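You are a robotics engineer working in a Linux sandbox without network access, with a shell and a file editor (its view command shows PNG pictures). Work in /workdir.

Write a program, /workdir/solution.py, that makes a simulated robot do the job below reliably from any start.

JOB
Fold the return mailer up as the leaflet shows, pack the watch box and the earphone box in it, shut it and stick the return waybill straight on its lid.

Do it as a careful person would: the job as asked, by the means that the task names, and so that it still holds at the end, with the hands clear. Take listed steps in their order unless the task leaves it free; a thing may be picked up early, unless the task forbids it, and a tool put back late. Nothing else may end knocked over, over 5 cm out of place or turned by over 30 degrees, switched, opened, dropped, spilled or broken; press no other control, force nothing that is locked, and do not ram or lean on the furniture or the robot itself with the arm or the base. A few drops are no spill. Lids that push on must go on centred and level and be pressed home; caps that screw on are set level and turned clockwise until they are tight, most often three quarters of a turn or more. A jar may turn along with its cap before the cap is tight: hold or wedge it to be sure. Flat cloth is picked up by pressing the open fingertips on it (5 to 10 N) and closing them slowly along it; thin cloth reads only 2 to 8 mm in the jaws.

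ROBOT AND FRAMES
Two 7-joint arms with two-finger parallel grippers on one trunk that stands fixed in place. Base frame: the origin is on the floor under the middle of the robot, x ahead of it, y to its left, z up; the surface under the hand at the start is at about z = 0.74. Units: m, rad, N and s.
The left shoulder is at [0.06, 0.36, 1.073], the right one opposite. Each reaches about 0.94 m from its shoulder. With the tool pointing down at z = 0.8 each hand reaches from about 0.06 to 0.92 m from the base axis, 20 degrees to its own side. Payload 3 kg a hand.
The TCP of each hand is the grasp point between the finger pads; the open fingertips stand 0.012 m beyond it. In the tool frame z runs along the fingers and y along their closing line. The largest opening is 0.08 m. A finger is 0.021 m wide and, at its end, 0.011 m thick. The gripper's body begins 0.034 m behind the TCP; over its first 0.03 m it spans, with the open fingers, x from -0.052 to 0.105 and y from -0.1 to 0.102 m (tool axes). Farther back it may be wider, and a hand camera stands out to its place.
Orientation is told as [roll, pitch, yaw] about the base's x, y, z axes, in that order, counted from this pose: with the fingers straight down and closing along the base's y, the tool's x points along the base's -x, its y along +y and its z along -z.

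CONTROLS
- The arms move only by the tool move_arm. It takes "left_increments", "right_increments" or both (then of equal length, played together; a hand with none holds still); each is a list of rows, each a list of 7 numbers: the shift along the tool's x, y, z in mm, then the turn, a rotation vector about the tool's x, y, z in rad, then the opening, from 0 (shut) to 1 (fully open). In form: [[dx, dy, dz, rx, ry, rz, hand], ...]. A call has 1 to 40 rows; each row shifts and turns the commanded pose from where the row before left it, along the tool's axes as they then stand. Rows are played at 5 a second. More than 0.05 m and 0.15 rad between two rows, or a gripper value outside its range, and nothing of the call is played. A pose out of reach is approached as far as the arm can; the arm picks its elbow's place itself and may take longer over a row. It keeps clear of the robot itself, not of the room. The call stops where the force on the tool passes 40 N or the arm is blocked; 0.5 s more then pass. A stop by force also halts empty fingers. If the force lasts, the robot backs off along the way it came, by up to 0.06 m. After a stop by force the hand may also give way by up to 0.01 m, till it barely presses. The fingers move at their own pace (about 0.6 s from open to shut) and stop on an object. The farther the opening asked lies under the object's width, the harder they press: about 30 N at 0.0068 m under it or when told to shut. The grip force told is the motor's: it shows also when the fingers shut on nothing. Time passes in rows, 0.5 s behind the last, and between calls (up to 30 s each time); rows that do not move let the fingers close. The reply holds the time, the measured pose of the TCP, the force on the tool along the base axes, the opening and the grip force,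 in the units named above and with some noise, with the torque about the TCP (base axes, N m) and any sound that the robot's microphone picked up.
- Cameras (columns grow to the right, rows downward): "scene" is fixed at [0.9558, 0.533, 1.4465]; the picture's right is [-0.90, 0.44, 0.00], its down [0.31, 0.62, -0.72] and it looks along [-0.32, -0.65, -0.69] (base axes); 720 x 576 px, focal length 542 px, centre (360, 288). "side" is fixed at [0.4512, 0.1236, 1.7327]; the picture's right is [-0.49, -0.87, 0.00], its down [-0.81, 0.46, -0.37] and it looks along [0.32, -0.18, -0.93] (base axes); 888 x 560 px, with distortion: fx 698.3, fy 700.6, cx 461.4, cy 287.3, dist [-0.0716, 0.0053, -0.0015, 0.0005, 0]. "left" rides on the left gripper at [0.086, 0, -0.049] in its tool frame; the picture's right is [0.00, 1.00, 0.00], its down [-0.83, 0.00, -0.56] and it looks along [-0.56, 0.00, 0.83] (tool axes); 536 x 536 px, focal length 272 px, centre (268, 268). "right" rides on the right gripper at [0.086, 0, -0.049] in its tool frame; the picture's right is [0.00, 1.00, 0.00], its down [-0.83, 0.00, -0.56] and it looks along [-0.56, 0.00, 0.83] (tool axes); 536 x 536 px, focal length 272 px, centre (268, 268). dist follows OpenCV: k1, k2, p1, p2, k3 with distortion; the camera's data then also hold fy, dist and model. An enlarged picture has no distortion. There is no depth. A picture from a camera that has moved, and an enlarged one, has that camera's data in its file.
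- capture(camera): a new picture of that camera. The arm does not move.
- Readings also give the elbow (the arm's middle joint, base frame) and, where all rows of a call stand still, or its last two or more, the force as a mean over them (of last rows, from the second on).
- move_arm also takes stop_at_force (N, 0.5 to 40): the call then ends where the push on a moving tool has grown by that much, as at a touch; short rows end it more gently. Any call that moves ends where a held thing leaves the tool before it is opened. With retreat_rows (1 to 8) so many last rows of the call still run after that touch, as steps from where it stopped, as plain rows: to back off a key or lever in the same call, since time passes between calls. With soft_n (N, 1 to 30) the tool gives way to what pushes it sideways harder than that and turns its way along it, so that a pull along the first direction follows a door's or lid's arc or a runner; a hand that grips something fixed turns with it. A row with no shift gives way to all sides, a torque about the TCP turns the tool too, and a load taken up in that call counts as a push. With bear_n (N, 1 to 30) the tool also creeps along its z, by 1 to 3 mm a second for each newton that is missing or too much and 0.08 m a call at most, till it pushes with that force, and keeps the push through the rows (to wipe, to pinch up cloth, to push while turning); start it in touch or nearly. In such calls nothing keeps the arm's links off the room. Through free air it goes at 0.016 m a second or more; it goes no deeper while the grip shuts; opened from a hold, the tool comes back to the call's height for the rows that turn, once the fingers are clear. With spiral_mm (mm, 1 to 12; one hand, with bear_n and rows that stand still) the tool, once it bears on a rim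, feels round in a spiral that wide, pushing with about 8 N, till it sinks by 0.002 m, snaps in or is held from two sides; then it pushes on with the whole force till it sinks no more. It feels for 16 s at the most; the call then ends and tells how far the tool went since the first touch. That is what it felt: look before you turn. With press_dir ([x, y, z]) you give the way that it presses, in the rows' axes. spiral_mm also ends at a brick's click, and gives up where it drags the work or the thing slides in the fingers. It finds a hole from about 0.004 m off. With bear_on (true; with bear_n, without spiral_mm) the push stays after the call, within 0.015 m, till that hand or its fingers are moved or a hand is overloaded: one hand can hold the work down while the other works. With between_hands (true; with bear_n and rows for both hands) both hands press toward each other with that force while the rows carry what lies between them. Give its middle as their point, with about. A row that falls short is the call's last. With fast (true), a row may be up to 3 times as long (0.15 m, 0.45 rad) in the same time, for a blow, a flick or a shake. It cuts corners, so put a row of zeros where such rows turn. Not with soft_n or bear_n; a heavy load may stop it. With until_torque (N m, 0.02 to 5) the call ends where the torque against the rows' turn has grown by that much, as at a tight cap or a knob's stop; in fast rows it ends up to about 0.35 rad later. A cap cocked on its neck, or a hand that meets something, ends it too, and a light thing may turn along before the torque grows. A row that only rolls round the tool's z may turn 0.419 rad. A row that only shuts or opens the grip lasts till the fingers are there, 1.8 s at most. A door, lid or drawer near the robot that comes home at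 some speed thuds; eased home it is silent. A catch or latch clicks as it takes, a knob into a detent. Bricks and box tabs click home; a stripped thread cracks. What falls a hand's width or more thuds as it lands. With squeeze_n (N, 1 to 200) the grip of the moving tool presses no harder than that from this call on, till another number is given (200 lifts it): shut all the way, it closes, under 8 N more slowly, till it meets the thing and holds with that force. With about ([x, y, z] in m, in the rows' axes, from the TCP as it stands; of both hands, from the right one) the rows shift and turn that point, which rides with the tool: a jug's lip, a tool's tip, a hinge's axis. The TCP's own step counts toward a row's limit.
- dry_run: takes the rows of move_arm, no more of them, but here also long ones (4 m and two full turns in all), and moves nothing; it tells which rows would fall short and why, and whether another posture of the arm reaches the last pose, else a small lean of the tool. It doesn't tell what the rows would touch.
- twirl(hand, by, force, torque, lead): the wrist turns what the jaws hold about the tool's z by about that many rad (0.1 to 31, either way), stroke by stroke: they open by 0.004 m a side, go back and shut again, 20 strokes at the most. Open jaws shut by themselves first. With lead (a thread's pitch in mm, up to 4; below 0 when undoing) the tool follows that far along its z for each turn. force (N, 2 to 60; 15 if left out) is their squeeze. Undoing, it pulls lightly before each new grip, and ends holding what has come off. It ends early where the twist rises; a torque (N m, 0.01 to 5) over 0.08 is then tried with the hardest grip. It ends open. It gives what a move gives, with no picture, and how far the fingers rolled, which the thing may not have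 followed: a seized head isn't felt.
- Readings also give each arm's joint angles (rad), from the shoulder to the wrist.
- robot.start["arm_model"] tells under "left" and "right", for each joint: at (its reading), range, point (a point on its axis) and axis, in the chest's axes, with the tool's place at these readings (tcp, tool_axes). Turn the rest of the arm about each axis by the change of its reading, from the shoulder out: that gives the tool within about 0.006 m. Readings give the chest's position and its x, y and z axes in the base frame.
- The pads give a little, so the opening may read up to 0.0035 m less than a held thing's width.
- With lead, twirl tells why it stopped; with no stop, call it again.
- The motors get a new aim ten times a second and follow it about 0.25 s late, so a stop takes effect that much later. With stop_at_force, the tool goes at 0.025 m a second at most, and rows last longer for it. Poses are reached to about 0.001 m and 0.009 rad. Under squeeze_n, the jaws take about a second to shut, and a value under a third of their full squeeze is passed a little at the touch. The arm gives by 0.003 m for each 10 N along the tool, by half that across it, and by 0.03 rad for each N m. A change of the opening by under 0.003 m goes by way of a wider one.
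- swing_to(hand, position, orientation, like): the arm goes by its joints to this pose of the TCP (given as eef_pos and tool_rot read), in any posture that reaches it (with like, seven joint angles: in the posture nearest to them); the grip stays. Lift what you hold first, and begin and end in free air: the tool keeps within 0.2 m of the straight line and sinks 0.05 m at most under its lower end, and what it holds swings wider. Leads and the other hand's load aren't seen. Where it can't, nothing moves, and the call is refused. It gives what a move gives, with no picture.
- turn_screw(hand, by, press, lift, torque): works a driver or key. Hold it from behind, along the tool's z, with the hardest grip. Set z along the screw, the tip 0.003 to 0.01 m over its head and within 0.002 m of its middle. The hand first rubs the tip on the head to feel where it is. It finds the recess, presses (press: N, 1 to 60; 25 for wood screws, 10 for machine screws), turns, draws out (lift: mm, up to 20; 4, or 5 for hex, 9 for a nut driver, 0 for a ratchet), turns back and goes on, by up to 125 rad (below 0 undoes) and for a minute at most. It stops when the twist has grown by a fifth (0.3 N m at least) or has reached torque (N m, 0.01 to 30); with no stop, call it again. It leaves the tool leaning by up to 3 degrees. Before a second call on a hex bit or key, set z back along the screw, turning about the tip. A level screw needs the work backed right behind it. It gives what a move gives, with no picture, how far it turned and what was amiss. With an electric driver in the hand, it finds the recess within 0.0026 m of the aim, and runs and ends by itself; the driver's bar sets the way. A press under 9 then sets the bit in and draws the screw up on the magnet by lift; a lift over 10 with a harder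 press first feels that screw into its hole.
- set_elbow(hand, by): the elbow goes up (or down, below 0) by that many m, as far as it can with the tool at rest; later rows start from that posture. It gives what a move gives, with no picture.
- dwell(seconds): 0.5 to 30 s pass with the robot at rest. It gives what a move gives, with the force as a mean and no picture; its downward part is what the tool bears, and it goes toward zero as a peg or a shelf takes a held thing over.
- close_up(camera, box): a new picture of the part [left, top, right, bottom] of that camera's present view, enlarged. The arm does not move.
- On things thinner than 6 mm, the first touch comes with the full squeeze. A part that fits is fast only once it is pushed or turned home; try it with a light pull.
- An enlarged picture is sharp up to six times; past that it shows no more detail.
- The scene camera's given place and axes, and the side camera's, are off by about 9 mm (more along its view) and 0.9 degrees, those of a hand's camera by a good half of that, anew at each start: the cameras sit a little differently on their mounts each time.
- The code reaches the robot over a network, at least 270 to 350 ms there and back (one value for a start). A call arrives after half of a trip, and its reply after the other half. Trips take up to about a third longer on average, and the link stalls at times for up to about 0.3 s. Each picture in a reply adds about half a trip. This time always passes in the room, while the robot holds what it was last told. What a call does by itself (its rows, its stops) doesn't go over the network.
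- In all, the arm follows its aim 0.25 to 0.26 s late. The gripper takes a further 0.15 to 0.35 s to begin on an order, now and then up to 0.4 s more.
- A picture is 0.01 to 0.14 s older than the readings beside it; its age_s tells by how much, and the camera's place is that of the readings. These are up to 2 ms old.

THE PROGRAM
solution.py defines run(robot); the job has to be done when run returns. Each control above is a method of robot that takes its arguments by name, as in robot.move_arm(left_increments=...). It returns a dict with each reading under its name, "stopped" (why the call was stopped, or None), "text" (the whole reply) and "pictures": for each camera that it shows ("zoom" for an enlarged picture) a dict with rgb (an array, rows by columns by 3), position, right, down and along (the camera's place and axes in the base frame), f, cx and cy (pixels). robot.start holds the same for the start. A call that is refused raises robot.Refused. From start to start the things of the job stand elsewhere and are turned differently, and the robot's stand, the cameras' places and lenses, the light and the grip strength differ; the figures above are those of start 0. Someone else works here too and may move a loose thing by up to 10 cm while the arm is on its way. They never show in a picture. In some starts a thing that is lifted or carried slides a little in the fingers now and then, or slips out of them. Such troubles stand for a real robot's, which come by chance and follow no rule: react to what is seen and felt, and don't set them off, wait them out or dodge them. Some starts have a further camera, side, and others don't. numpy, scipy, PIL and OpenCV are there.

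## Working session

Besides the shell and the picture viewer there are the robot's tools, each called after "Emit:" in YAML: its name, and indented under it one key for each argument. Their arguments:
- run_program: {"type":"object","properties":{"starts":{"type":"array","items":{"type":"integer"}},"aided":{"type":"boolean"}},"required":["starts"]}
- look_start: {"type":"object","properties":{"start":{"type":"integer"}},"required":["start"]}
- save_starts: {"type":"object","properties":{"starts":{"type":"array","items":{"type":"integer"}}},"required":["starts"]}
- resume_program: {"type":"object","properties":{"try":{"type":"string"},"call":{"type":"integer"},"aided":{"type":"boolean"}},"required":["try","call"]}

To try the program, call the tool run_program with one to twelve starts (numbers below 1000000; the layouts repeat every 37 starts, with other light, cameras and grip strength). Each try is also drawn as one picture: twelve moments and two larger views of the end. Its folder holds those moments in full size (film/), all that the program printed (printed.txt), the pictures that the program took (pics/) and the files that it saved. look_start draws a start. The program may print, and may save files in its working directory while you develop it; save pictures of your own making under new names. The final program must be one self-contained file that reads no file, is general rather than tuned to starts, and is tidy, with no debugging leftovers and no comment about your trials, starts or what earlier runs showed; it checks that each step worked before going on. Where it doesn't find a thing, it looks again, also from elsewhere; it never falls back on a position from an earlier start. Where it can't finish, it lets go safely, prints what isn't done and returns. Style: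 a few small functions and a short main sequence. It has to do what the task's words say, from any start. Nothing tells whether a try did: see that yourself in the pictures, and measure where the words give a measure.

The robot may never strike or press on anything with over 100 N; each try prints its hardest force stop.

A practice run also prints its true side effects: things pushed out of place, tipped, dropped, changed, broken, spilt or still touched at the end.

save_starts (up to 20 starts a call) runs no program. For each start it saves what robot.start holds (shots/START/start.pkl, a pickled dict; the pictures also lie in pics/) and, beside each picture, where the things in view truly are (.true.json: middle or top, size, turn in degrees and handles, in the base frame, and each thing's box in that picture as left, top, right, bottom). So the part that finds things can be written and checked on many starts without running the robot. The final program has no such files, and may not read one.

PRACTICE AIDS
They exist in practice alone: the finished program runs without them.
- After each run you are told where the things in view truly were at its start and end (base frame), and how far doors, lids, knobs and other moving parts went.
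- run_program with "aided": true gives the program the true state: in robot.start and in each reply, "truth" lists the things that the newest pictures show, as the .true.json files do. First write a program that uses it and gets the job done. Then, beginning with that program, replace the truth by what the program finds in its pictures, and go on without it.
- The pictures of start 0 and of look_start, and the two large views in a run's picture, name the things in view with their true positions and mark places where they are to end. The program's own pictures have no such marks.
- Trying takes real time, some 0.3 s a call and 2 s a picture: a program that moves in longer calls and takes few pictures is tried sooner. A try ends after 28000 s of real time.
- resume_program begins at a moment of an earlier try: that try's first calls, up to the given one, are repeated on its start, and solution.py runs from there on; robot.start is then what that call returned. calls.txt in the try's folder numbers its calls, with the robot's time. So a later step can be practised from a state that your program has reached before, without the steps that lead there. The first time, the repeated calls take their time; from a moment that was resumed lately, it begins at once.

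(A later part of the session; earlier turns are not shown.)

View /tmp/a.png

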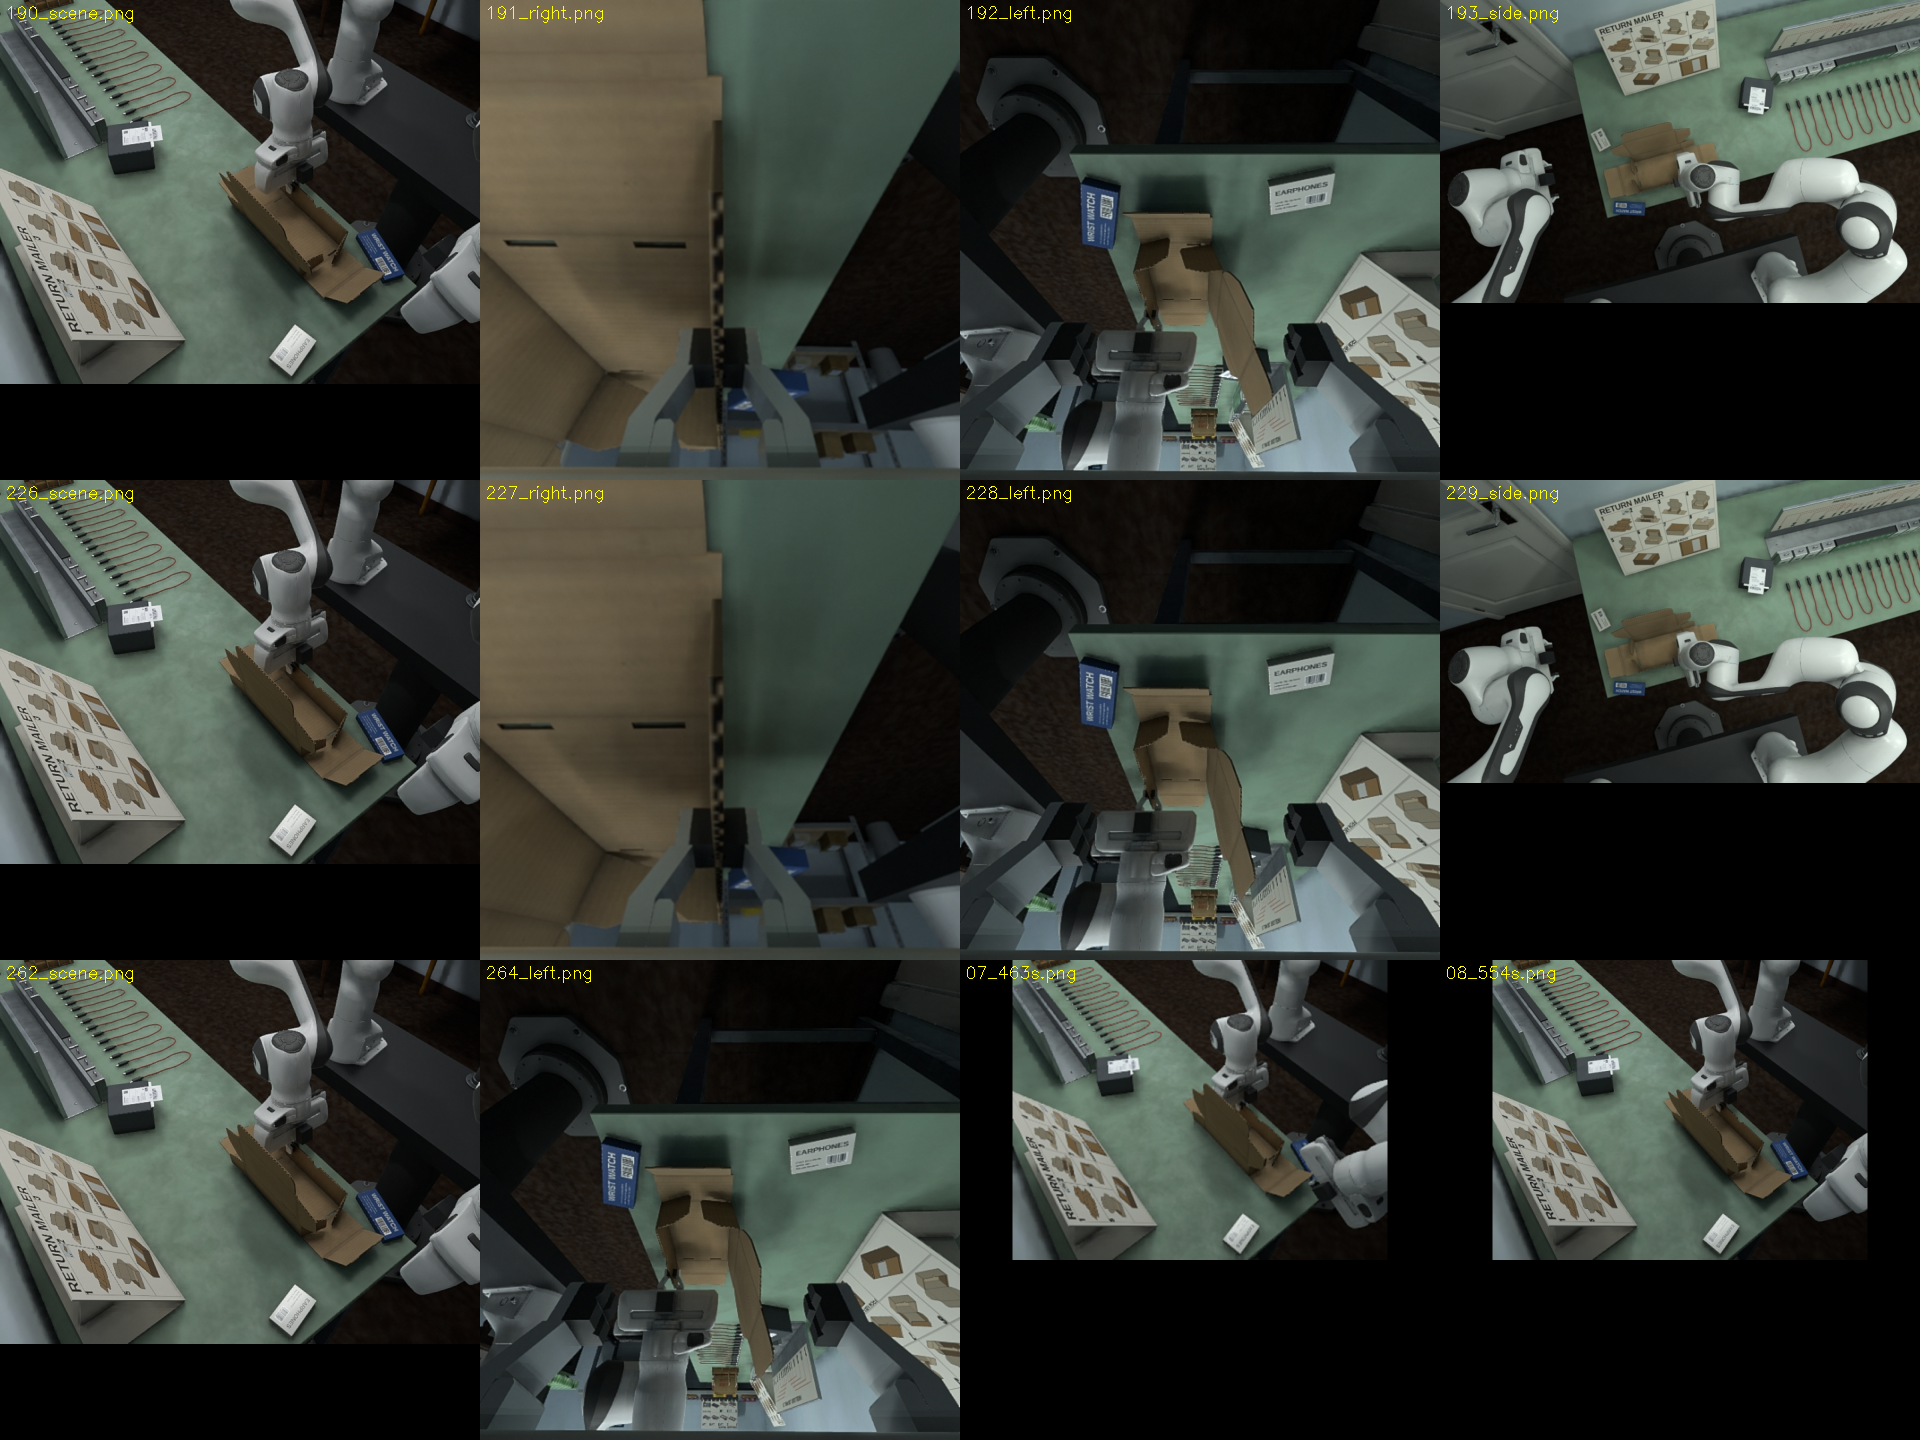

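```bash
cd /workdir && cat src/z_dev.py; cat dev/mkjob.sh; cat mk; cat dev/off.py; cat /tmp/p1.py
```

```text
import pickle, base64, traceback, builtins, time as _time
_OUT = []
def print(*a):
    line = ' '.join(map(str, a)); _OUT.append(line)
    if line.startswith(('TROUBLE', 'Not done', 'FAILED', 'stopped', 'SUM')): builtins.print(line[:150])
np.set_printoptions(precision=1, suppress=True, linewidth=220)
TRUTH, SEEN, TRACKS, STATES, LOG, DEV = {}, {}, [], {}, [], {'n': 0, 't': 0, 'quiet': False}
KEY = {'front wall': 'front', 'back wall': 'back', 'lid': 'lid', 'tuck flap': 'tuck'}
KEY.update({f'{n} {a}': (b, s) for s, n in NAME.items() for a, b in (('front ear', 'front ear'), ('back ear', 'back ear'), ('lid wing', 'wing'), ('outer wall', 'outer'), ('wall top', 'top'), ('inner wall', 'inner'))})
def short(k): return k if isinstance(k, str) else 'LR'[k[1] > 0] + k[0].replace('ront ', '').replace('ack ', '')
class Spy:
    def __init__(s, robot): s.robot, s.start, s.Refused = robot, robot.start, robot.Refused; s.note(robot.start)
    def note(s, r):
        DEV['t'] = r.get('time') or DEV['t']
        for t in r.get('truth') or []:
            n = t['name'].replace('return mailer ', ''); t['t'] = DEV['t']; TRUTH[n] = t
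            if n in ('label feeder', 'watch box', 'earphone box'):
                p = np.r_[np.array(t['centre']) * 1000, t['yaw']]; old = SEEN.setdefault(n, p)
                if (np.linalg.norm(p[:3] - old[:3]) > 8 or abs((p[3] - old[3] + 90) % 180 - 90) > 8) and p[2] < 780 and t['tilt'] < 100:
                    print(f"   ~ {DEV['t']:.0f}s {n} moved", old, '->', p); SEEN[n] = p
    def __getattr__(s, name):
        def call(**k):
            DEV['n'] += 1; r = getattr(s.robot, name)(**k); s.note(r)
            if r.get('stopped') and name != 'capture': print(f"   ! {DEV['t']:.0f}s #{DEV['n']}", r['stopped'][:200])
            if name == 'capture' and re.search('click|thud', r['text']): print(f"   > {DEV['t']:.0f}s #{DEV['n']} capture", re.search('.*(click|thud).*', r['text'])[0])
            if name != 'capture':
                extra = [l for l in r['text'].split('\n') if l.strip() and not re.match(r'(time|left_|right_|chest|stopped|truth)', l)]
                LOG.append((DEV['n'], DEV['t'], {**{a: b for a, b in r.items() if a not in ('pictures', 'text')}, 'call': name, 'args': k, 'extra': extra}))
                for l in extra:
                    if re.search('short|click|thud|crack', l) and not r.get('stopped'): print(f"   > {DEV['t']:.0f}s #{DEV['n']}", l[:260])
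            return r
        return call
def angles(now=True):
    return {KEY[n]: t['now'] for n, t in TRUTH.items() if n in KEY and (not now or DEV['t'] - t['t'] < 0.01 + now)}
def NOTE(bot, tag=''):
    if 'return mailer' not in TRUTH: return
    t = TRUTH['return mailer']
    print(f"  {DEV['t']:.0f}s {tag} |", ' '.join(f'{short(k)}={v:.0f}' for k, v in angles(1e-3).items() if abs(v) > 4), '| M', np.array(t['centre']) * 1000 - [0, 0, 741], t['yaw'], t['tilt'],
          '| F', *(np.linalg.norm(bot.force(s)).round() for s in NAME), f'w {bot.width(LEFT):.1f} {bot.width(RIGHT):.1f}')
def LAB(job, F):
    job.eyes.look()
    if 'return waybill' not in TRUTH: return
    t = TRUTH['return waybill']; print('   label', F.local(np.array(t['centre']) * 1000), t['yaw'] - F.yaw, t['tilt'], f"age {DEV['t'] - t['t']:.0f}")
    record(job.eyes, job.waybill, dict(job.waybill.state), (), 'lab', tcp=job.bot.pose(RIGHT))
def record(eyes, thing, before, folds, kind, **k):
    TRACKS.append(dict(n=DEV['n'], t=DEV['t'], views=[(v.camera, v.call, v.balls) for v in eyes.views], mounts={c: m.copy() for c, m in eyes.mounts.items()}, tables=eyes.tables, name=thing.name, colour=thing.colour, size=thing.size,
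                       before=before, folds=folds, after=dict(thing.state), truth=dict(TRUTH), kind=kind, **k))
def miss(thing):
    t = TRUTH.get({'mailer': 'return mailer', 'waybill': 'return waybill'}.get(thing.name, thing.name))
    if not t: return None
    per = 360 if thing.name == 'mailer' else 180
    return np.array([thing.state['x'] - t['centre'][0] * 1000, thing.state['y'] - t['centre'][1] * 1000, (thing.state['yaw'] - t['yaw'] + per / 2) % per - per / 2])
_track, _moved, _view = Eyes.track, Eyes.moved, Eyes.view
def dev_view(eyes, camera, picture):
    v = _view(eyes, camera, picture); DEV[camera] = v.call = DEV.get(camera, -1) + 1; v.balls = np.vstack([eyes.bot.follow(side, None)[2][0] for side in NAME]); return v
def dev_track(eyes, thing, folds=()):
    before, t0 = dict(thing.state), _time.process_time(); ok = _track(eyes, thing, folds); record(eyes, thing, before, folds, 'track', ok=ok); e = miss(thing)
    if e is None:
        if folds or not ok: print(f"  {DEV['t']:.0f}s see {thing.name}", ok, np.array([thing.state[k] for k in POSE]), ' '.join(f'{short(k)}={v:.0f}' for k, v in thing.state.items() if k in Mailer.PANELS))
        return ok
    A = angles(8) if thing.name == 'mailer' else {}
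    bad = ' '.join(f'{short(k)}={thing.state.get(k, 0):.0f}/{v:.0f}' for k, v in A.items() if abs(thing.state.get(k, 0) - v) > 9 or k in folds)
    if folds or not ok or abs(e).max() > 2.5: print(f"  {DEV['t']:.0f}s see {thing.name}", '' if ok else 'NOT FOUND', 'err', e, bad, f'cpu {_time.process_time() - t0:.1f}')
    if CHEAT and (abs(e).max() > 5 or not ok) and not thing.state.get('z', 0) % 75:
        print('   CHEAT pose'); ok = True
        for k, d in zip(POSE, e): thing.state[k] -= d
    for k, v in A.items():
        if CHEAT and abs(thing.state.get(k, 0) - v) > 18: print('   CHEAT', short(k), round(thing.state.get(k, 0)), v); thing.state[k] = v
    return ok
def dev_moved(eyes, thing):
    before = dict(thing.state); m = _moved(eyes, thing); record(eyes, thing, before, (), 'moved', ok=m); e = miss(thing)
    if e is not None:
        true = np.hypot(*e[:2]) + 2 * abs(e[2])
        if m or true > 9: print(f"  {DEV['t']:.0f}s moved? {thing.name}", m, 'true', e)
        if CHEAT and (m and true < 8 or not m and true > 16): print('   CHEAT moved'); return not m
    return m
Eyes.view, Eyes.track, Eyes.moved = dev_view, dev_track, dev_moved
def REPORT(job, trouble):
    print(f"TROUBLE {DEV['t']:.0f}s #{DEV['n']}", trouble, [f'{f.name}:{f.lineno}' for f in traceback.extract_tb(trouble.__traceback__)][1:]); NOTE(job.bot, 'at trouble')
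    DEV['troubles'] = DEV.get('troubles', 0) + 1
    if DEV['troubles'] > MAX_TROUBLES: raise Stop()
def DEV_PACKED(job, inside): print('   packed?', inside.name, job.mailer.frame.local(inside.frame.origin), round(inside.frame.yaw - job.mailer.frame.yaw), round(Match(job.eyes.near(), inside).agreement(), 2), 'err', miss(inside))
def DEV_HELD(job, label, match):
    t = TRUTH.get('return waybill'); record(job.eyes, label, dict(label.state), (), 'held', tcp=job.bot.pose(RIGHT))
    print('   held', np.array([label.state[k] for k in POSE]) - (39.1, 30.8, -50), round(match.agreement(), 2), *(['true', label.jaws.local(np.array(t['centre']) * 1000) - (39.1, 30.8, 0), t['yaw'], t['tilt']] if t else []))
def DEV_SLIDE(diagonal, faces): print('   slide', diagonal, [(round(c), f) for c, f in faces])
class Stop(Exception): pass
def DEV_START(job, todo):
    if RESUME:
        for t, s in zip([job.mailer, job.waybill] + job.boxes, RESUME['things']): t.state = s
        job.left_edge, job.mailer.rigid = RESUME.get('left_edge', 435), RESUME.get('rigid', set()); job.edge, job.held = RESUME['edge'], RESUME['held'] and Frame(*RESUME['held']); job.bot.aim, job.bot.gap = RESUME['aim'], RESUME['gap']
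        job.eyes.mounts, job.eyes.tables, job.eyes.moment = RESUME['mounts'], RESUME['tables'], None
        todo = todo[[n for n, _, _ in todo].index(RESUME['step']):]
    return todo
def DEV_STEP(job, name):
    print(f"== {DEV['t']:.0f}s #{DEV['n']} {name}", *([np.array([job.mailer.state[k] for k in POSE]), job.edge, job.left_edge] if job.edge else []))
    h = job.held
    STATES[DEV['n']] = dict(step=name, things=[dict(t.state) for t in [job.mailer, job.waybill] + job.boxes], edge=job.edge, left_edge=job.left_edge, rigid=set(job.mailer.rigid), held=h and (h.x, h.y, h.yaw, h.side), aim=dict(job.bot.aim), gap=dict(job.bot.gap),
                            mounts={c: m.copy() for c, m in job.eyes.mounts.items()}, tables=job.eyes.tables, model=job.bot.robot.start['arm_model'])
    if name == STOP_AT: raise Stop()
    return True
def DEV_END(job): NOTE(job.bot, 'end')
def dev_run(robot):
    if RESUME: robot.start.setdefault('arm_model', RESUME['model']); robot.start['pictures'] = {}; DEV['n'] = RESUME['n']
    try: _run(Spy(robot))
    except Stop: print('stopped')
    finally: pickle.dump(dict(tracks=TRACKS, states=STATES, log=LOG), open('dev.pkl', 'wb')); open('dev.txt', 'w').write('\n'.join(_OUT) + '\n')
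python3 - "$1" <<'EOP'
import pickle,sys,base64
m=pickle.load(open('/workdir/shots/27/start.pkl','rb'))['arm_model']
c=base64.b64encode(open('/workdir/dev/cal138.pkl','rb').read())
open('/tmp/probe.py','w').write(f'MODEL = {m!r}\nCAL = pickle.loads(base64.b64decode({c!r}))\n'+'''
def setjob(robot):
    robot.start.setdefault('arm_model', MODEL); robot.start['pictures'] = {}
    job = Job(Spy(robot)); bot = job.bot; bot.gap = {LEFT: 0, RIGHT: 0}
    bot.aim[LEFT] = (bot.aim[LEFT][0] - (0, 0, 2.3), bot.aim[LEFT][1]); bot.aim[RIGHT] = (bot.aim[RIGHT][0] - (0, 0, 1), bot.aim[RIGHT][1])
    job.eyes.mounts, job.eyes.tables, job.eyes.moment = CAL['mounts'], CAL['tables'], None
    job.mailer.state, job.mailer.rigid, job.waybill.state, job.edge, job.left_edge, _ = CAL['mailer'], CAL['rigid'], CAL['waybill'], 385, 435, 180
    job.waybill.farthest = 900
    return job
def run(robot):
    try: probe(setjob(robot))
    finally: builtins.print('\\n'.join(_OUT)); pickle.dump(dict(tracks=TRACKS, states=STATES, log=LOG), open('dev.pkl', 'wb'))
'''+open(sys.argv[1]).read())
EOP
./mk probe=/tmp/probe.py
#!/usr/bin/env python3
"""mk [final=1] [cheat=1] [stop='name'] [troubles=6] [resume=run:call]"""
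import sys,glob,pickle,base64,subprocess,re
o=dict(a.split('=',1) for a in sys.argv[1:]); W='/workdir/'
s=''.join(open(f).read() for f in sorted(glob.glob(W+'src/[a-y]_*.py'))+[W+'src/m.py'])
if 'final' in o:
    s=s.replace('DEV_START(job, list(steps(job)))','list(steps(job))').replace('DEV_STEP(job, todo[0][0]) and ','')
    s=re.sub(r'(?m)^ *(NOTE|LAB|REPORT|DEV_[A-Z]+)\(.*\n','',s)
    assert not re.search('NOTE|LAB\\b|REPORT|DEV_',s)
else:
    s+=open(W+'src/z_dev.py').read()
    r='None'
    if 'resume' in o:
        run,n=o['resume'].split(':'); st=pickle.load(open(glob.glob(W+f'runs/{run}/dev.pkl')[0],'rb'))['states'][int(n)]; st['n']=int(n); print('resume at',st['step'])
        r=f"pickle.loads(base64.b64decode({base64.b64encode(pickle.dumps(st))!r}))"
    s+=f"CHEAT, STOP_AT, MAX_TROUBLES, RESUME = {int(o.get('cheat',0))}, {o.get('stop')!r}, {int(o.get('troubles',99))}, {r}\n_run, run = run, dev_run\n"
    if 'probe' in o: s+=open(o['probe']).read()
open(W+'solution.py','w').write(s); subprocess.run([sys.executable,'-c','import solution'],cwd=W)
# offline vision on the pictures of a final-build run
import sys,glob,json,cv2,numpy as np; sys.path.insert(0,'/workdir')
import solution as S
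from builtins import print
def pic(f):
    d=json.load(open(f[:-3]+'json')); d['rgb']=cv2.imread(f)[...,::-1].copy(); return d
class Off:
    def __init__(s,run):
        s.files=sorted(glob.glob(f'/workdir/runs/{run}/pics/*.png'),key=lambda f:int(f.split('/')[-1].split('_')[0])); s.looks=[]
        for f in s.files:
            n,c=f.split('/')[-1][:-4].split('_')
            if c=='scene': s.looks.append((int(n),{}))
            if s.looks: s.looks[-1][1][c]=f
        e=s.e=S.Eyes.__new__(S.Eyes); first=s.looks[0][1]
        e.tables={c:S.table_colour(pic(f)['rgb']) for c,f in first.items()}; e.mounts={c:np.zeros(6) for c in first}
        s.m=S.Mailer('mailer',('card','table')); k=int(s.looks[0][0]==0)
        L=[s.views(s.looks[i][0]) for i in (k,k+1)]; e.views=L[1]
        s.m.state=S.Match(L[0]+L[1],s.m).search((560,0),(240,330),np.arange(-180,180,10),15)
        S._track(e,s.m); e.calibrate(L,s.m)
    def views(s,n):
        return [S.View(c,pic(f),s.e.tables[c],s.e.mounts[c],np.array([[0,0,-1e4,1.]])) for c,f in dict(s.looks)[n].items()]
    def shut(s,x,y):
        st=dict(x=x,y=y,yaw=-90,front=88,back=90,lid=91,tuck=88)
        for h in (-1,1):
            for k,v in {'outer':90,'top':79,'inner':101,'front ear':90,'back ear':90,'wing':95}.items(): st[k,h]=v; s.m.rigid.add((k,h))
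        s.m.state=st
    def fit(s,n):
        s.e.views=s.views(n); S._track(s.e,s.m); return {k:round(float(v),1) for k,v in s.m.state.items() if isinstance(k,str)}
if __name__=='__main__':
    o=Off(sys.argv[1]); print(o.m.state); o.shut(500,-80)
    for n in sys.argv[2:]: print(n,o.fit(int(n)))
def probe(job):
    bot = job.bot; p = bot.aim[RIGHT][0]
    bot.escape(LEFT, [straight(bot.aim[LEFT][0] + up * Z + left * Y, 4) for up, left in ((20, 0), (100, 100))])
    bot.escape(RIGHT, [(p + d, None, gap, rows) for d, gap, rows in (((0, 0, 3), 14, 4), ((-8, 0, 6), 14, 3), ((-45, 0, 8), 14, 10), ((-70, 0, 84), 24, 5))] + [stay(6, 0)])
    LAB(job, job.mailer.frame); job.load[RIGHT] = peel_path(job.waybill.frame, 180)[::-1]
    for _ in range(2):
        if on_lid(job): break
        print('again'); lay_waybill(job, 180)
    job.load.clear()
    print('== press', attempt(job, *list(steps(job))[-1]))
    LAB(job, job.mailer.frame)
```

```bash
cd /workdir && python3 - <<'E'
import cv2,numpy as np
ims=[]
for n,box in (('179_scene',(300,240,620,500)),('190_scene',(300,240,620,500)),('181_left',(150,150,400,400)),('192_left',(150,150,400,400))):
    im=cv2.imread(f'runs/080_start183/pics/{n}.png')[box[1]:box[3],box[0]:box[2]]
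    im=cv2.resize(im,(900,int(900*im.shape[0]/im.shape[1])),interpolation=cv2.INTER_CUBIC)
    ims.append(np.clip(im*1.6,0,255).astype(np.uint8))
cv2.imwrite('/tmp/a.png',np.vstack([np.hstack(ims[:2]),np.hstack(ims[2:])]))
E
```

```text
(no output)
```

View /tmp/a.png

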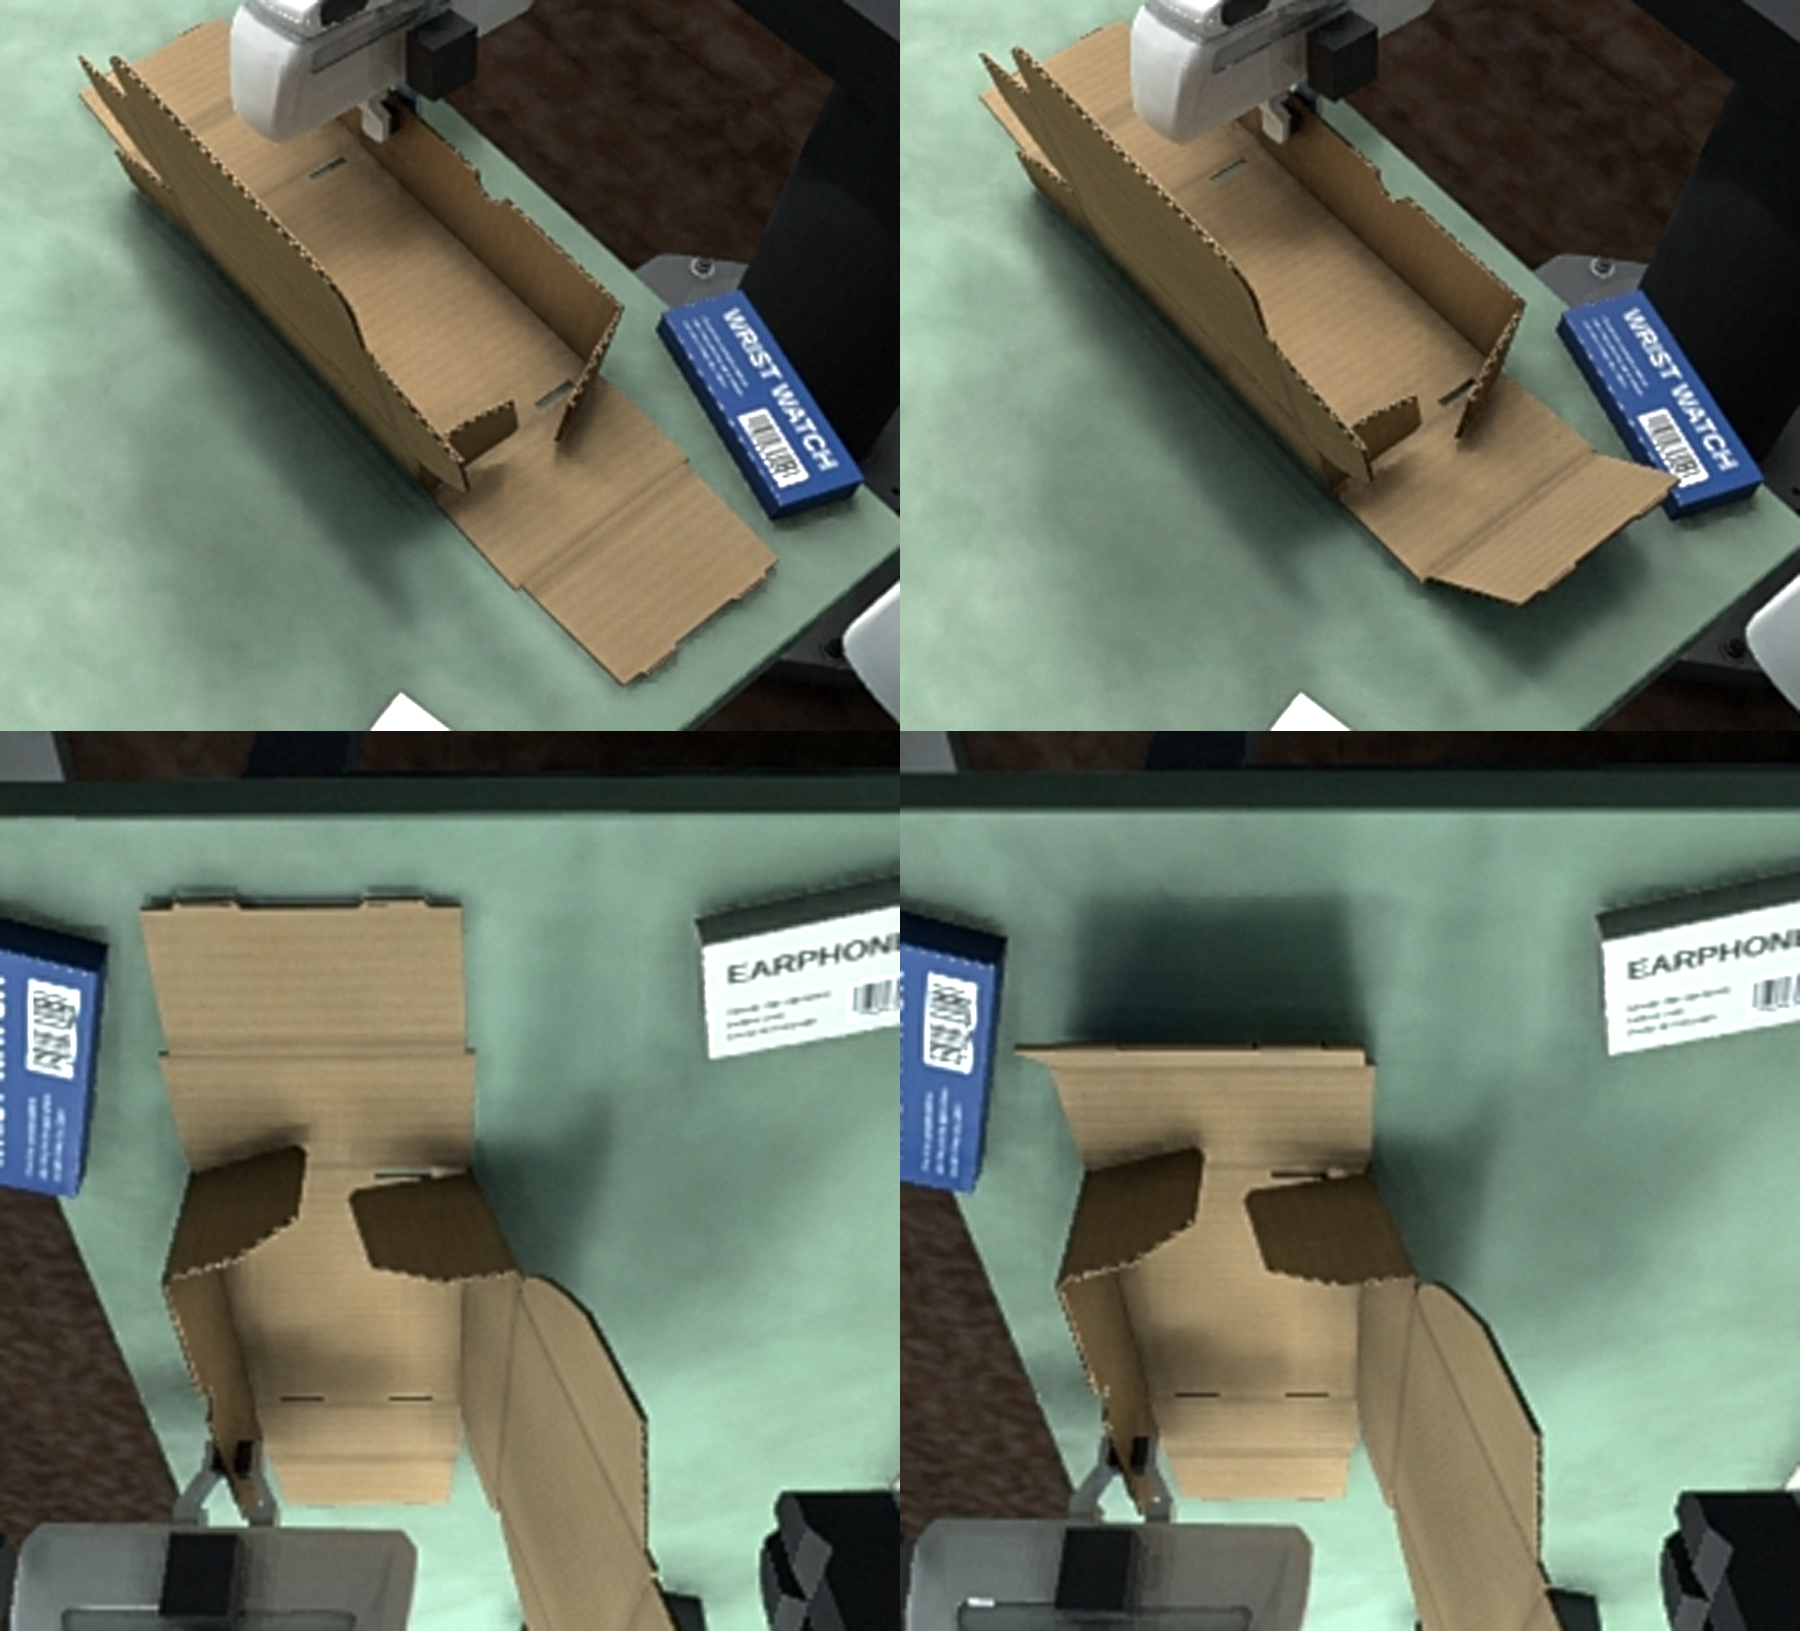

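```bash
cd /workdir && ls -d runs/*/dev.txt | tail -60 | tr '\n' ' '; for f in $(ls runs/0[5-7]*/dev.txt | tail -70); do echo "$f $(grep -h 'see mailer' $f | grep -E 'Lfear|Rfear|outer' | sed -E 's/.*\] //; s/cpu.*//' | tr '\n' '|' | cut -c1-260)"; done
```

```text
runs/062_start21/dev.txt runs/063_start0/dev.txt runs/063_start14/dev.txt runs/063_start17/dev.txt runs/063_start2/dev.txt runs/063_start21/dev.txt runs/063_start9/dev.txt runs/064_start17/dev.txt runs/065_start17/dev.txt runs/066_start0/dev.txt runs/066_start14/dev.txt runs/066_start17/dev.txt runs/066_start2/dev.txt runs/066_start21/dev.txt runs/066_start9/dev.txt runs/067_start0/dev.txt runs/067_start11/dev.txt runs/067_start14/dev.txt runs/067_start17/dev.txt runs/067_start2/dev.txt runs/067_start20/dev.txt runs/067_start23/dev.txt runs/067_start26/dev.txt runs/067_start35/dev.txt runs/067_start5/dev.txt runs/067_start7/dev.txt runs/067_start9/dev.txt runs/068_start0/dev.txt runs/069_start0/dev.txt runs/070_start0/dev.txt runs/070_start1/dev.txt runs/070_start11/dev.txt runs/070_start12/dev.txt runs/070_start2/dev.txt runs/070_start20/dev.txt runs/070_start21/dev.txt runs/070_start3/dev.txt runs/070_start31/dev.txt runs/070_start34/dev.txt runs/070_start35/dev.txt runs/070_start6/dev.txt runs/071_start15/dev.txt runs/071_start16/dev.txt runs/071_start24/dev.txt runs/071_start28/dev.txt runs/071_start30/dev.txt runs/071_start32/dev.txt runs/071_start36/dev.txt runs/071_start4/dev.txt runs/071_start43/dev.txt runs/071_start71/dev.txt runs/071_start72/dev.txt runs/071_start8/dev.txt runs/062_start21/dev.txt Lfear=67/-0 |
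runs/063_start0/dev.txt 
runs/063_start14/dev.txt Lbear=78/72 Lfear=80/89 |Louter=43/42 Lfear=80/90 |
runs/063_start17/dev.txt Lbear=79/76 Lfear=80/87 |Louter=42/41 |
runs/063_start2/dev.txt Lbear=81/81 Lfear=80/85 |Louter=42/41 |Linner=98/98 Ltop=81/81 Louter=89/90 lid=0/11 back=93/84 Lwing=0/-12 |Rbear=80/70 lid=0/12 Lwing=0/-12 Rfear=80/88 |lid=0/12 Lwing=0/-12 Rtop=0/17 Router=42/34 |
runs/063_start21/dev.txt 
runs/063_start9/dev.txt Lfear=82/86 Lbear=79/70 |Louter=42/40 |
runs/064_start17/dev.txt 
runs/065_start17/dev.txt 
runs/066_start0/dev.txt Lbear=69/68 Lfear=80/89 |Louter=42/41 |
runs/066_start14/dev.txt Lbear=78/69 Rbear=0/-9 Lfear=80/88 |Rbear=0/-9 Louter=44/42 |Rbear=80/69 Rfear=80/87 |Router=-2/0 Rbear=81/69 |Router=-1/0 Rbear=81/69 |Router=-1/0 Rbear=81/69 |Router=-1/0 Lbear=90/81 Rbear=81/69 |
runs/066_start17/dev.txt Lbear=78/73 Lfear=80/88 |Louter=42/41 |Rbear=80/84 Rfear=80/86 |Router=42/41 |
runs/066_start2/dev.txt Lbear=70/71 Lfear=80/85 |Louter=42/41 |Rbear=80/75 Rfear=80/87 |Router=42/40 |
runs/066_start21/dev.txt Lbear=78/70 Lfear=80/88 |Rbear=80/83 Rfear=80/87 |Router=42/41 |
runs/066_start9/dev.txt Lfear=81/88 Lbear=69/65 |Louter=43/41 |Rfear=80/87 Rbear=81/84 |Router=42/42 |Rinner=98/64 Rtop=80/50 Router=61/51 |
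runs/067_start0/dev.txt Lbear=80/75 Lfear=80/88 |Louter=42/41 |Rfear=80/88 Rbear=80/69 |Rtop=0/32 Router=26/7 Rbear=81/72 |Rtop=19/32 Router=16/7 Rbear=81/72 |Rtop=10/32 Router=21/7 Rbear=81/72 |Rtop=4/32 Router=25/7 Rbear=83/72 |Rtop=14/32 Router=19/7 Rbear=83/72 |Rtop=11/32 Router=
runs/067_start11/dev.txt 
runs/067_start14/dev.txt Lbear=78/73 Lfear=80/89 |Louter=43/42 |Rbear=80/70 Rfear=80/90 |Rtop=0/28 Router=40/26 Rfear=80/90 |
runs/067_start17/dev.txt Lbear=70/70 Lfear=80/89 |Louter=42/41 |Rbear=80/83 Rfear=80/87 |Router=42/42 |
runs/067_start2/dev.txt 
runs/067_start20/dev.txt Lbear=80/75 Lfear=80/87 |Louter=41/41 |
runs/067_start23/dev.txt Lbear=78/73 Lfear=80/80 |Louter=42/41 |Rfear=80/88 Rbear=80/72 |Router=42/42 |Rinner=60/109 Rtop=46/70 Router=80/90 |
runs/067_start26/dev.txt Lbear=79/76 Lfear=80/88 |Louter=42/42 |Rfear=80/86 Rbear=80/72 |Router=43/42 |
runs/067_start35/dev.txt Lfear=80/88 Lbear=79/72 |Louter=43/41 |Rfear=80/87 Rbear=80/83 |Router=42/41 |
runs/067_start5/dev.txt Lbear=70/72 Lfear=80/89 |Louter=43/42 |Rfear=80/87 Rbear=81/83 |Router=42/41 |
runs/067_start7/dev.txt Lfear=81/88 Lbear=70/71 |Louter=41/36 |Rbear=80/70 Rfear=80/87 |Router=41/35 |Louter=100/90 |Louter=105/90 Lwing=101/102 |
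runs/067_start9/dev.txt Lfear=81/88 Lbear=70/67 |Louter=42/41 |Rfear=80/88 Rbear=80/72 |Router=42/42 |
runs/068_start0/dev.txt Rfear=80/88 Rbear=80/75 |Router=41/41 |
runs/069_start0/dev.txt 
runs/070_start0/dev.txt Lbear=80/88 Lfear=80/89 |Louter=43/42 |Rfear=80/88 Rbear=80/87 |Router=43/42 |
runs/070_start1/dev.txt Lfear=80/75 Lbear=80/81 |Louter=42/41 |Rbear=80/84 Rfear=80/87 |Rbear=80/90 Router=43/42 |
runs/070_start11/dev.txt Lbear=82/88 Rbear=0/-9 Lfear=80/88 |Louter=43/42 Rbear=0/-9 |Rbear=81/91 Rfear=80/88 |Router=42/41 |
runs/070_start12/dev.txt Lfear=80/84 Lbear=81/84 |Louter=42/42 |Rbear=80/90 Rfear=80/87 |Rbear=80/90 Router=43/41 |
runs/070_start2/dev.txt Lbear=81/82 Lfear=80/70 |Lfear=78/89 |Rbear=80/93 Rfear=80/86 |Rbear=80/93 Router=43/41 |
runs/070_start20/dev.txt Lbear=90/88 Lfear=80/88 |Rbear=81/88 Rfear=80/87 |Router=42/41 |
runs/070_start21/dev.txt Lbear=81/86 Lfear=80/87 |Louter=43/42 |Rbear=81/84 Rfear=80/80 |Router=42/41 |
runs/070_start3/dev.txt Lfear=80/87 Lbear=80/88 |Rbear=80/91 Rfear=80/87 lid=15/-1 tuck=0/17 |Router=43/40 Rbear=79/91 lid=12/0 |
runs/070_start31/dev.txt Lbear=90/84 Lfear=80/77 |Louter=43/41 |Rfear=80/73 Rbear=80/90 |Router=42/42 |
runs/070_start34/dev.txt Lfear=80/89 Lbear=80/86 Rbear=0/-11 |Louter=42/41 Rbear=0/-10 |Rbear=80/93 Rfear=80/86 |Rbear=81/93 Router=43/42 |
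runs/070_start35/dev.txt 
runs/070_start6/dev.txt Lfear=81/89 Lbear=80/81 |Rbear=80/84 Rfear=80/84 |Router=42/41 Rbear=80/90 Rfear=80/89 |
runs/071_start15/dev.txt Lfear=80/78 Lbear=83/86 |Rbear=90/92 Rfear=80/77 |Router=43/42 |
runs/071_start16/dev.txt Lbear=81/88 Lfear=80/86 |Louter=43/42 |Rfear=80/88 Rbear=80/89 |Router=43/42 Rbear=80/90 |
runs/071_start24/dev.txt Lbear=80/85 Lfear=80/88 Rbear=0/-10 |Louter=42/42 Rbear=0/-10 |Rfear=80/85 Rbear=80/84 |Router=43/41 Rbear=80/89 |
runs/071_start28/dev.txt Lbear=81/82 Lfear=80/87 |Louter=43/42 |Rbear=80/92 Rfear=80/87 |Rbear=80/92 Router=42/41 |
runs/071_start30/dev.txt Rbear=0/-10 Lbear=91/88 Lfear=80/84 |Rfear=80/77 Rbear=82/92 |Router=42/41 |
runs/071_start32/dev.txt Lbear=80/89 Rbear=0/-10 Lfear=80/87 |Louter=42/41 |Rbear=80/84 Rfear=80/88 |Router=42/41 |
runs/071_start36/dev.txt Lbear=89/87 Lfear=80/88 |Louter=42/41 |Rbear=81/84 Rfear=80/84 |Router=42/41 |
runs/071_start4/dev.txt Lbear=81/87 Lfear=80/75 |Louter=42/41 |Rfear=80/77 Rbear=80/82 |Router=42/42 |
runs/071_start43/dev.txt Lfear=80/75 Lbear=81/87 |Louter=43/41 Lfear=78/88 |Rbear=80/90 Rfear=80/85 |Router=43/42 |
runs/071_start71/dev.txt Rbear=0/-12 Lfear=80/82 Lbear=81/89 |Rbear=0/-11 Lfear=79/88 Louter=42/42 |Rbear=80/93 Rfear=80/86 |Rbear=82/93 Router=42/42 |
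runs/071_start72/dev.txt Lfear=80/86 Lbear=82/88 |Louter=43/42 |Rfear=80/88 Rbear=82/87 |Router=42/41 |
runs/071_start8/dev.txt Lbear=81/81 Lfear=80/84 |Louter=43/41 |Rbear=80/85 Rfear=80/81 |Router=42/41 Rbear=80/89 Rfear=80/89 |
```

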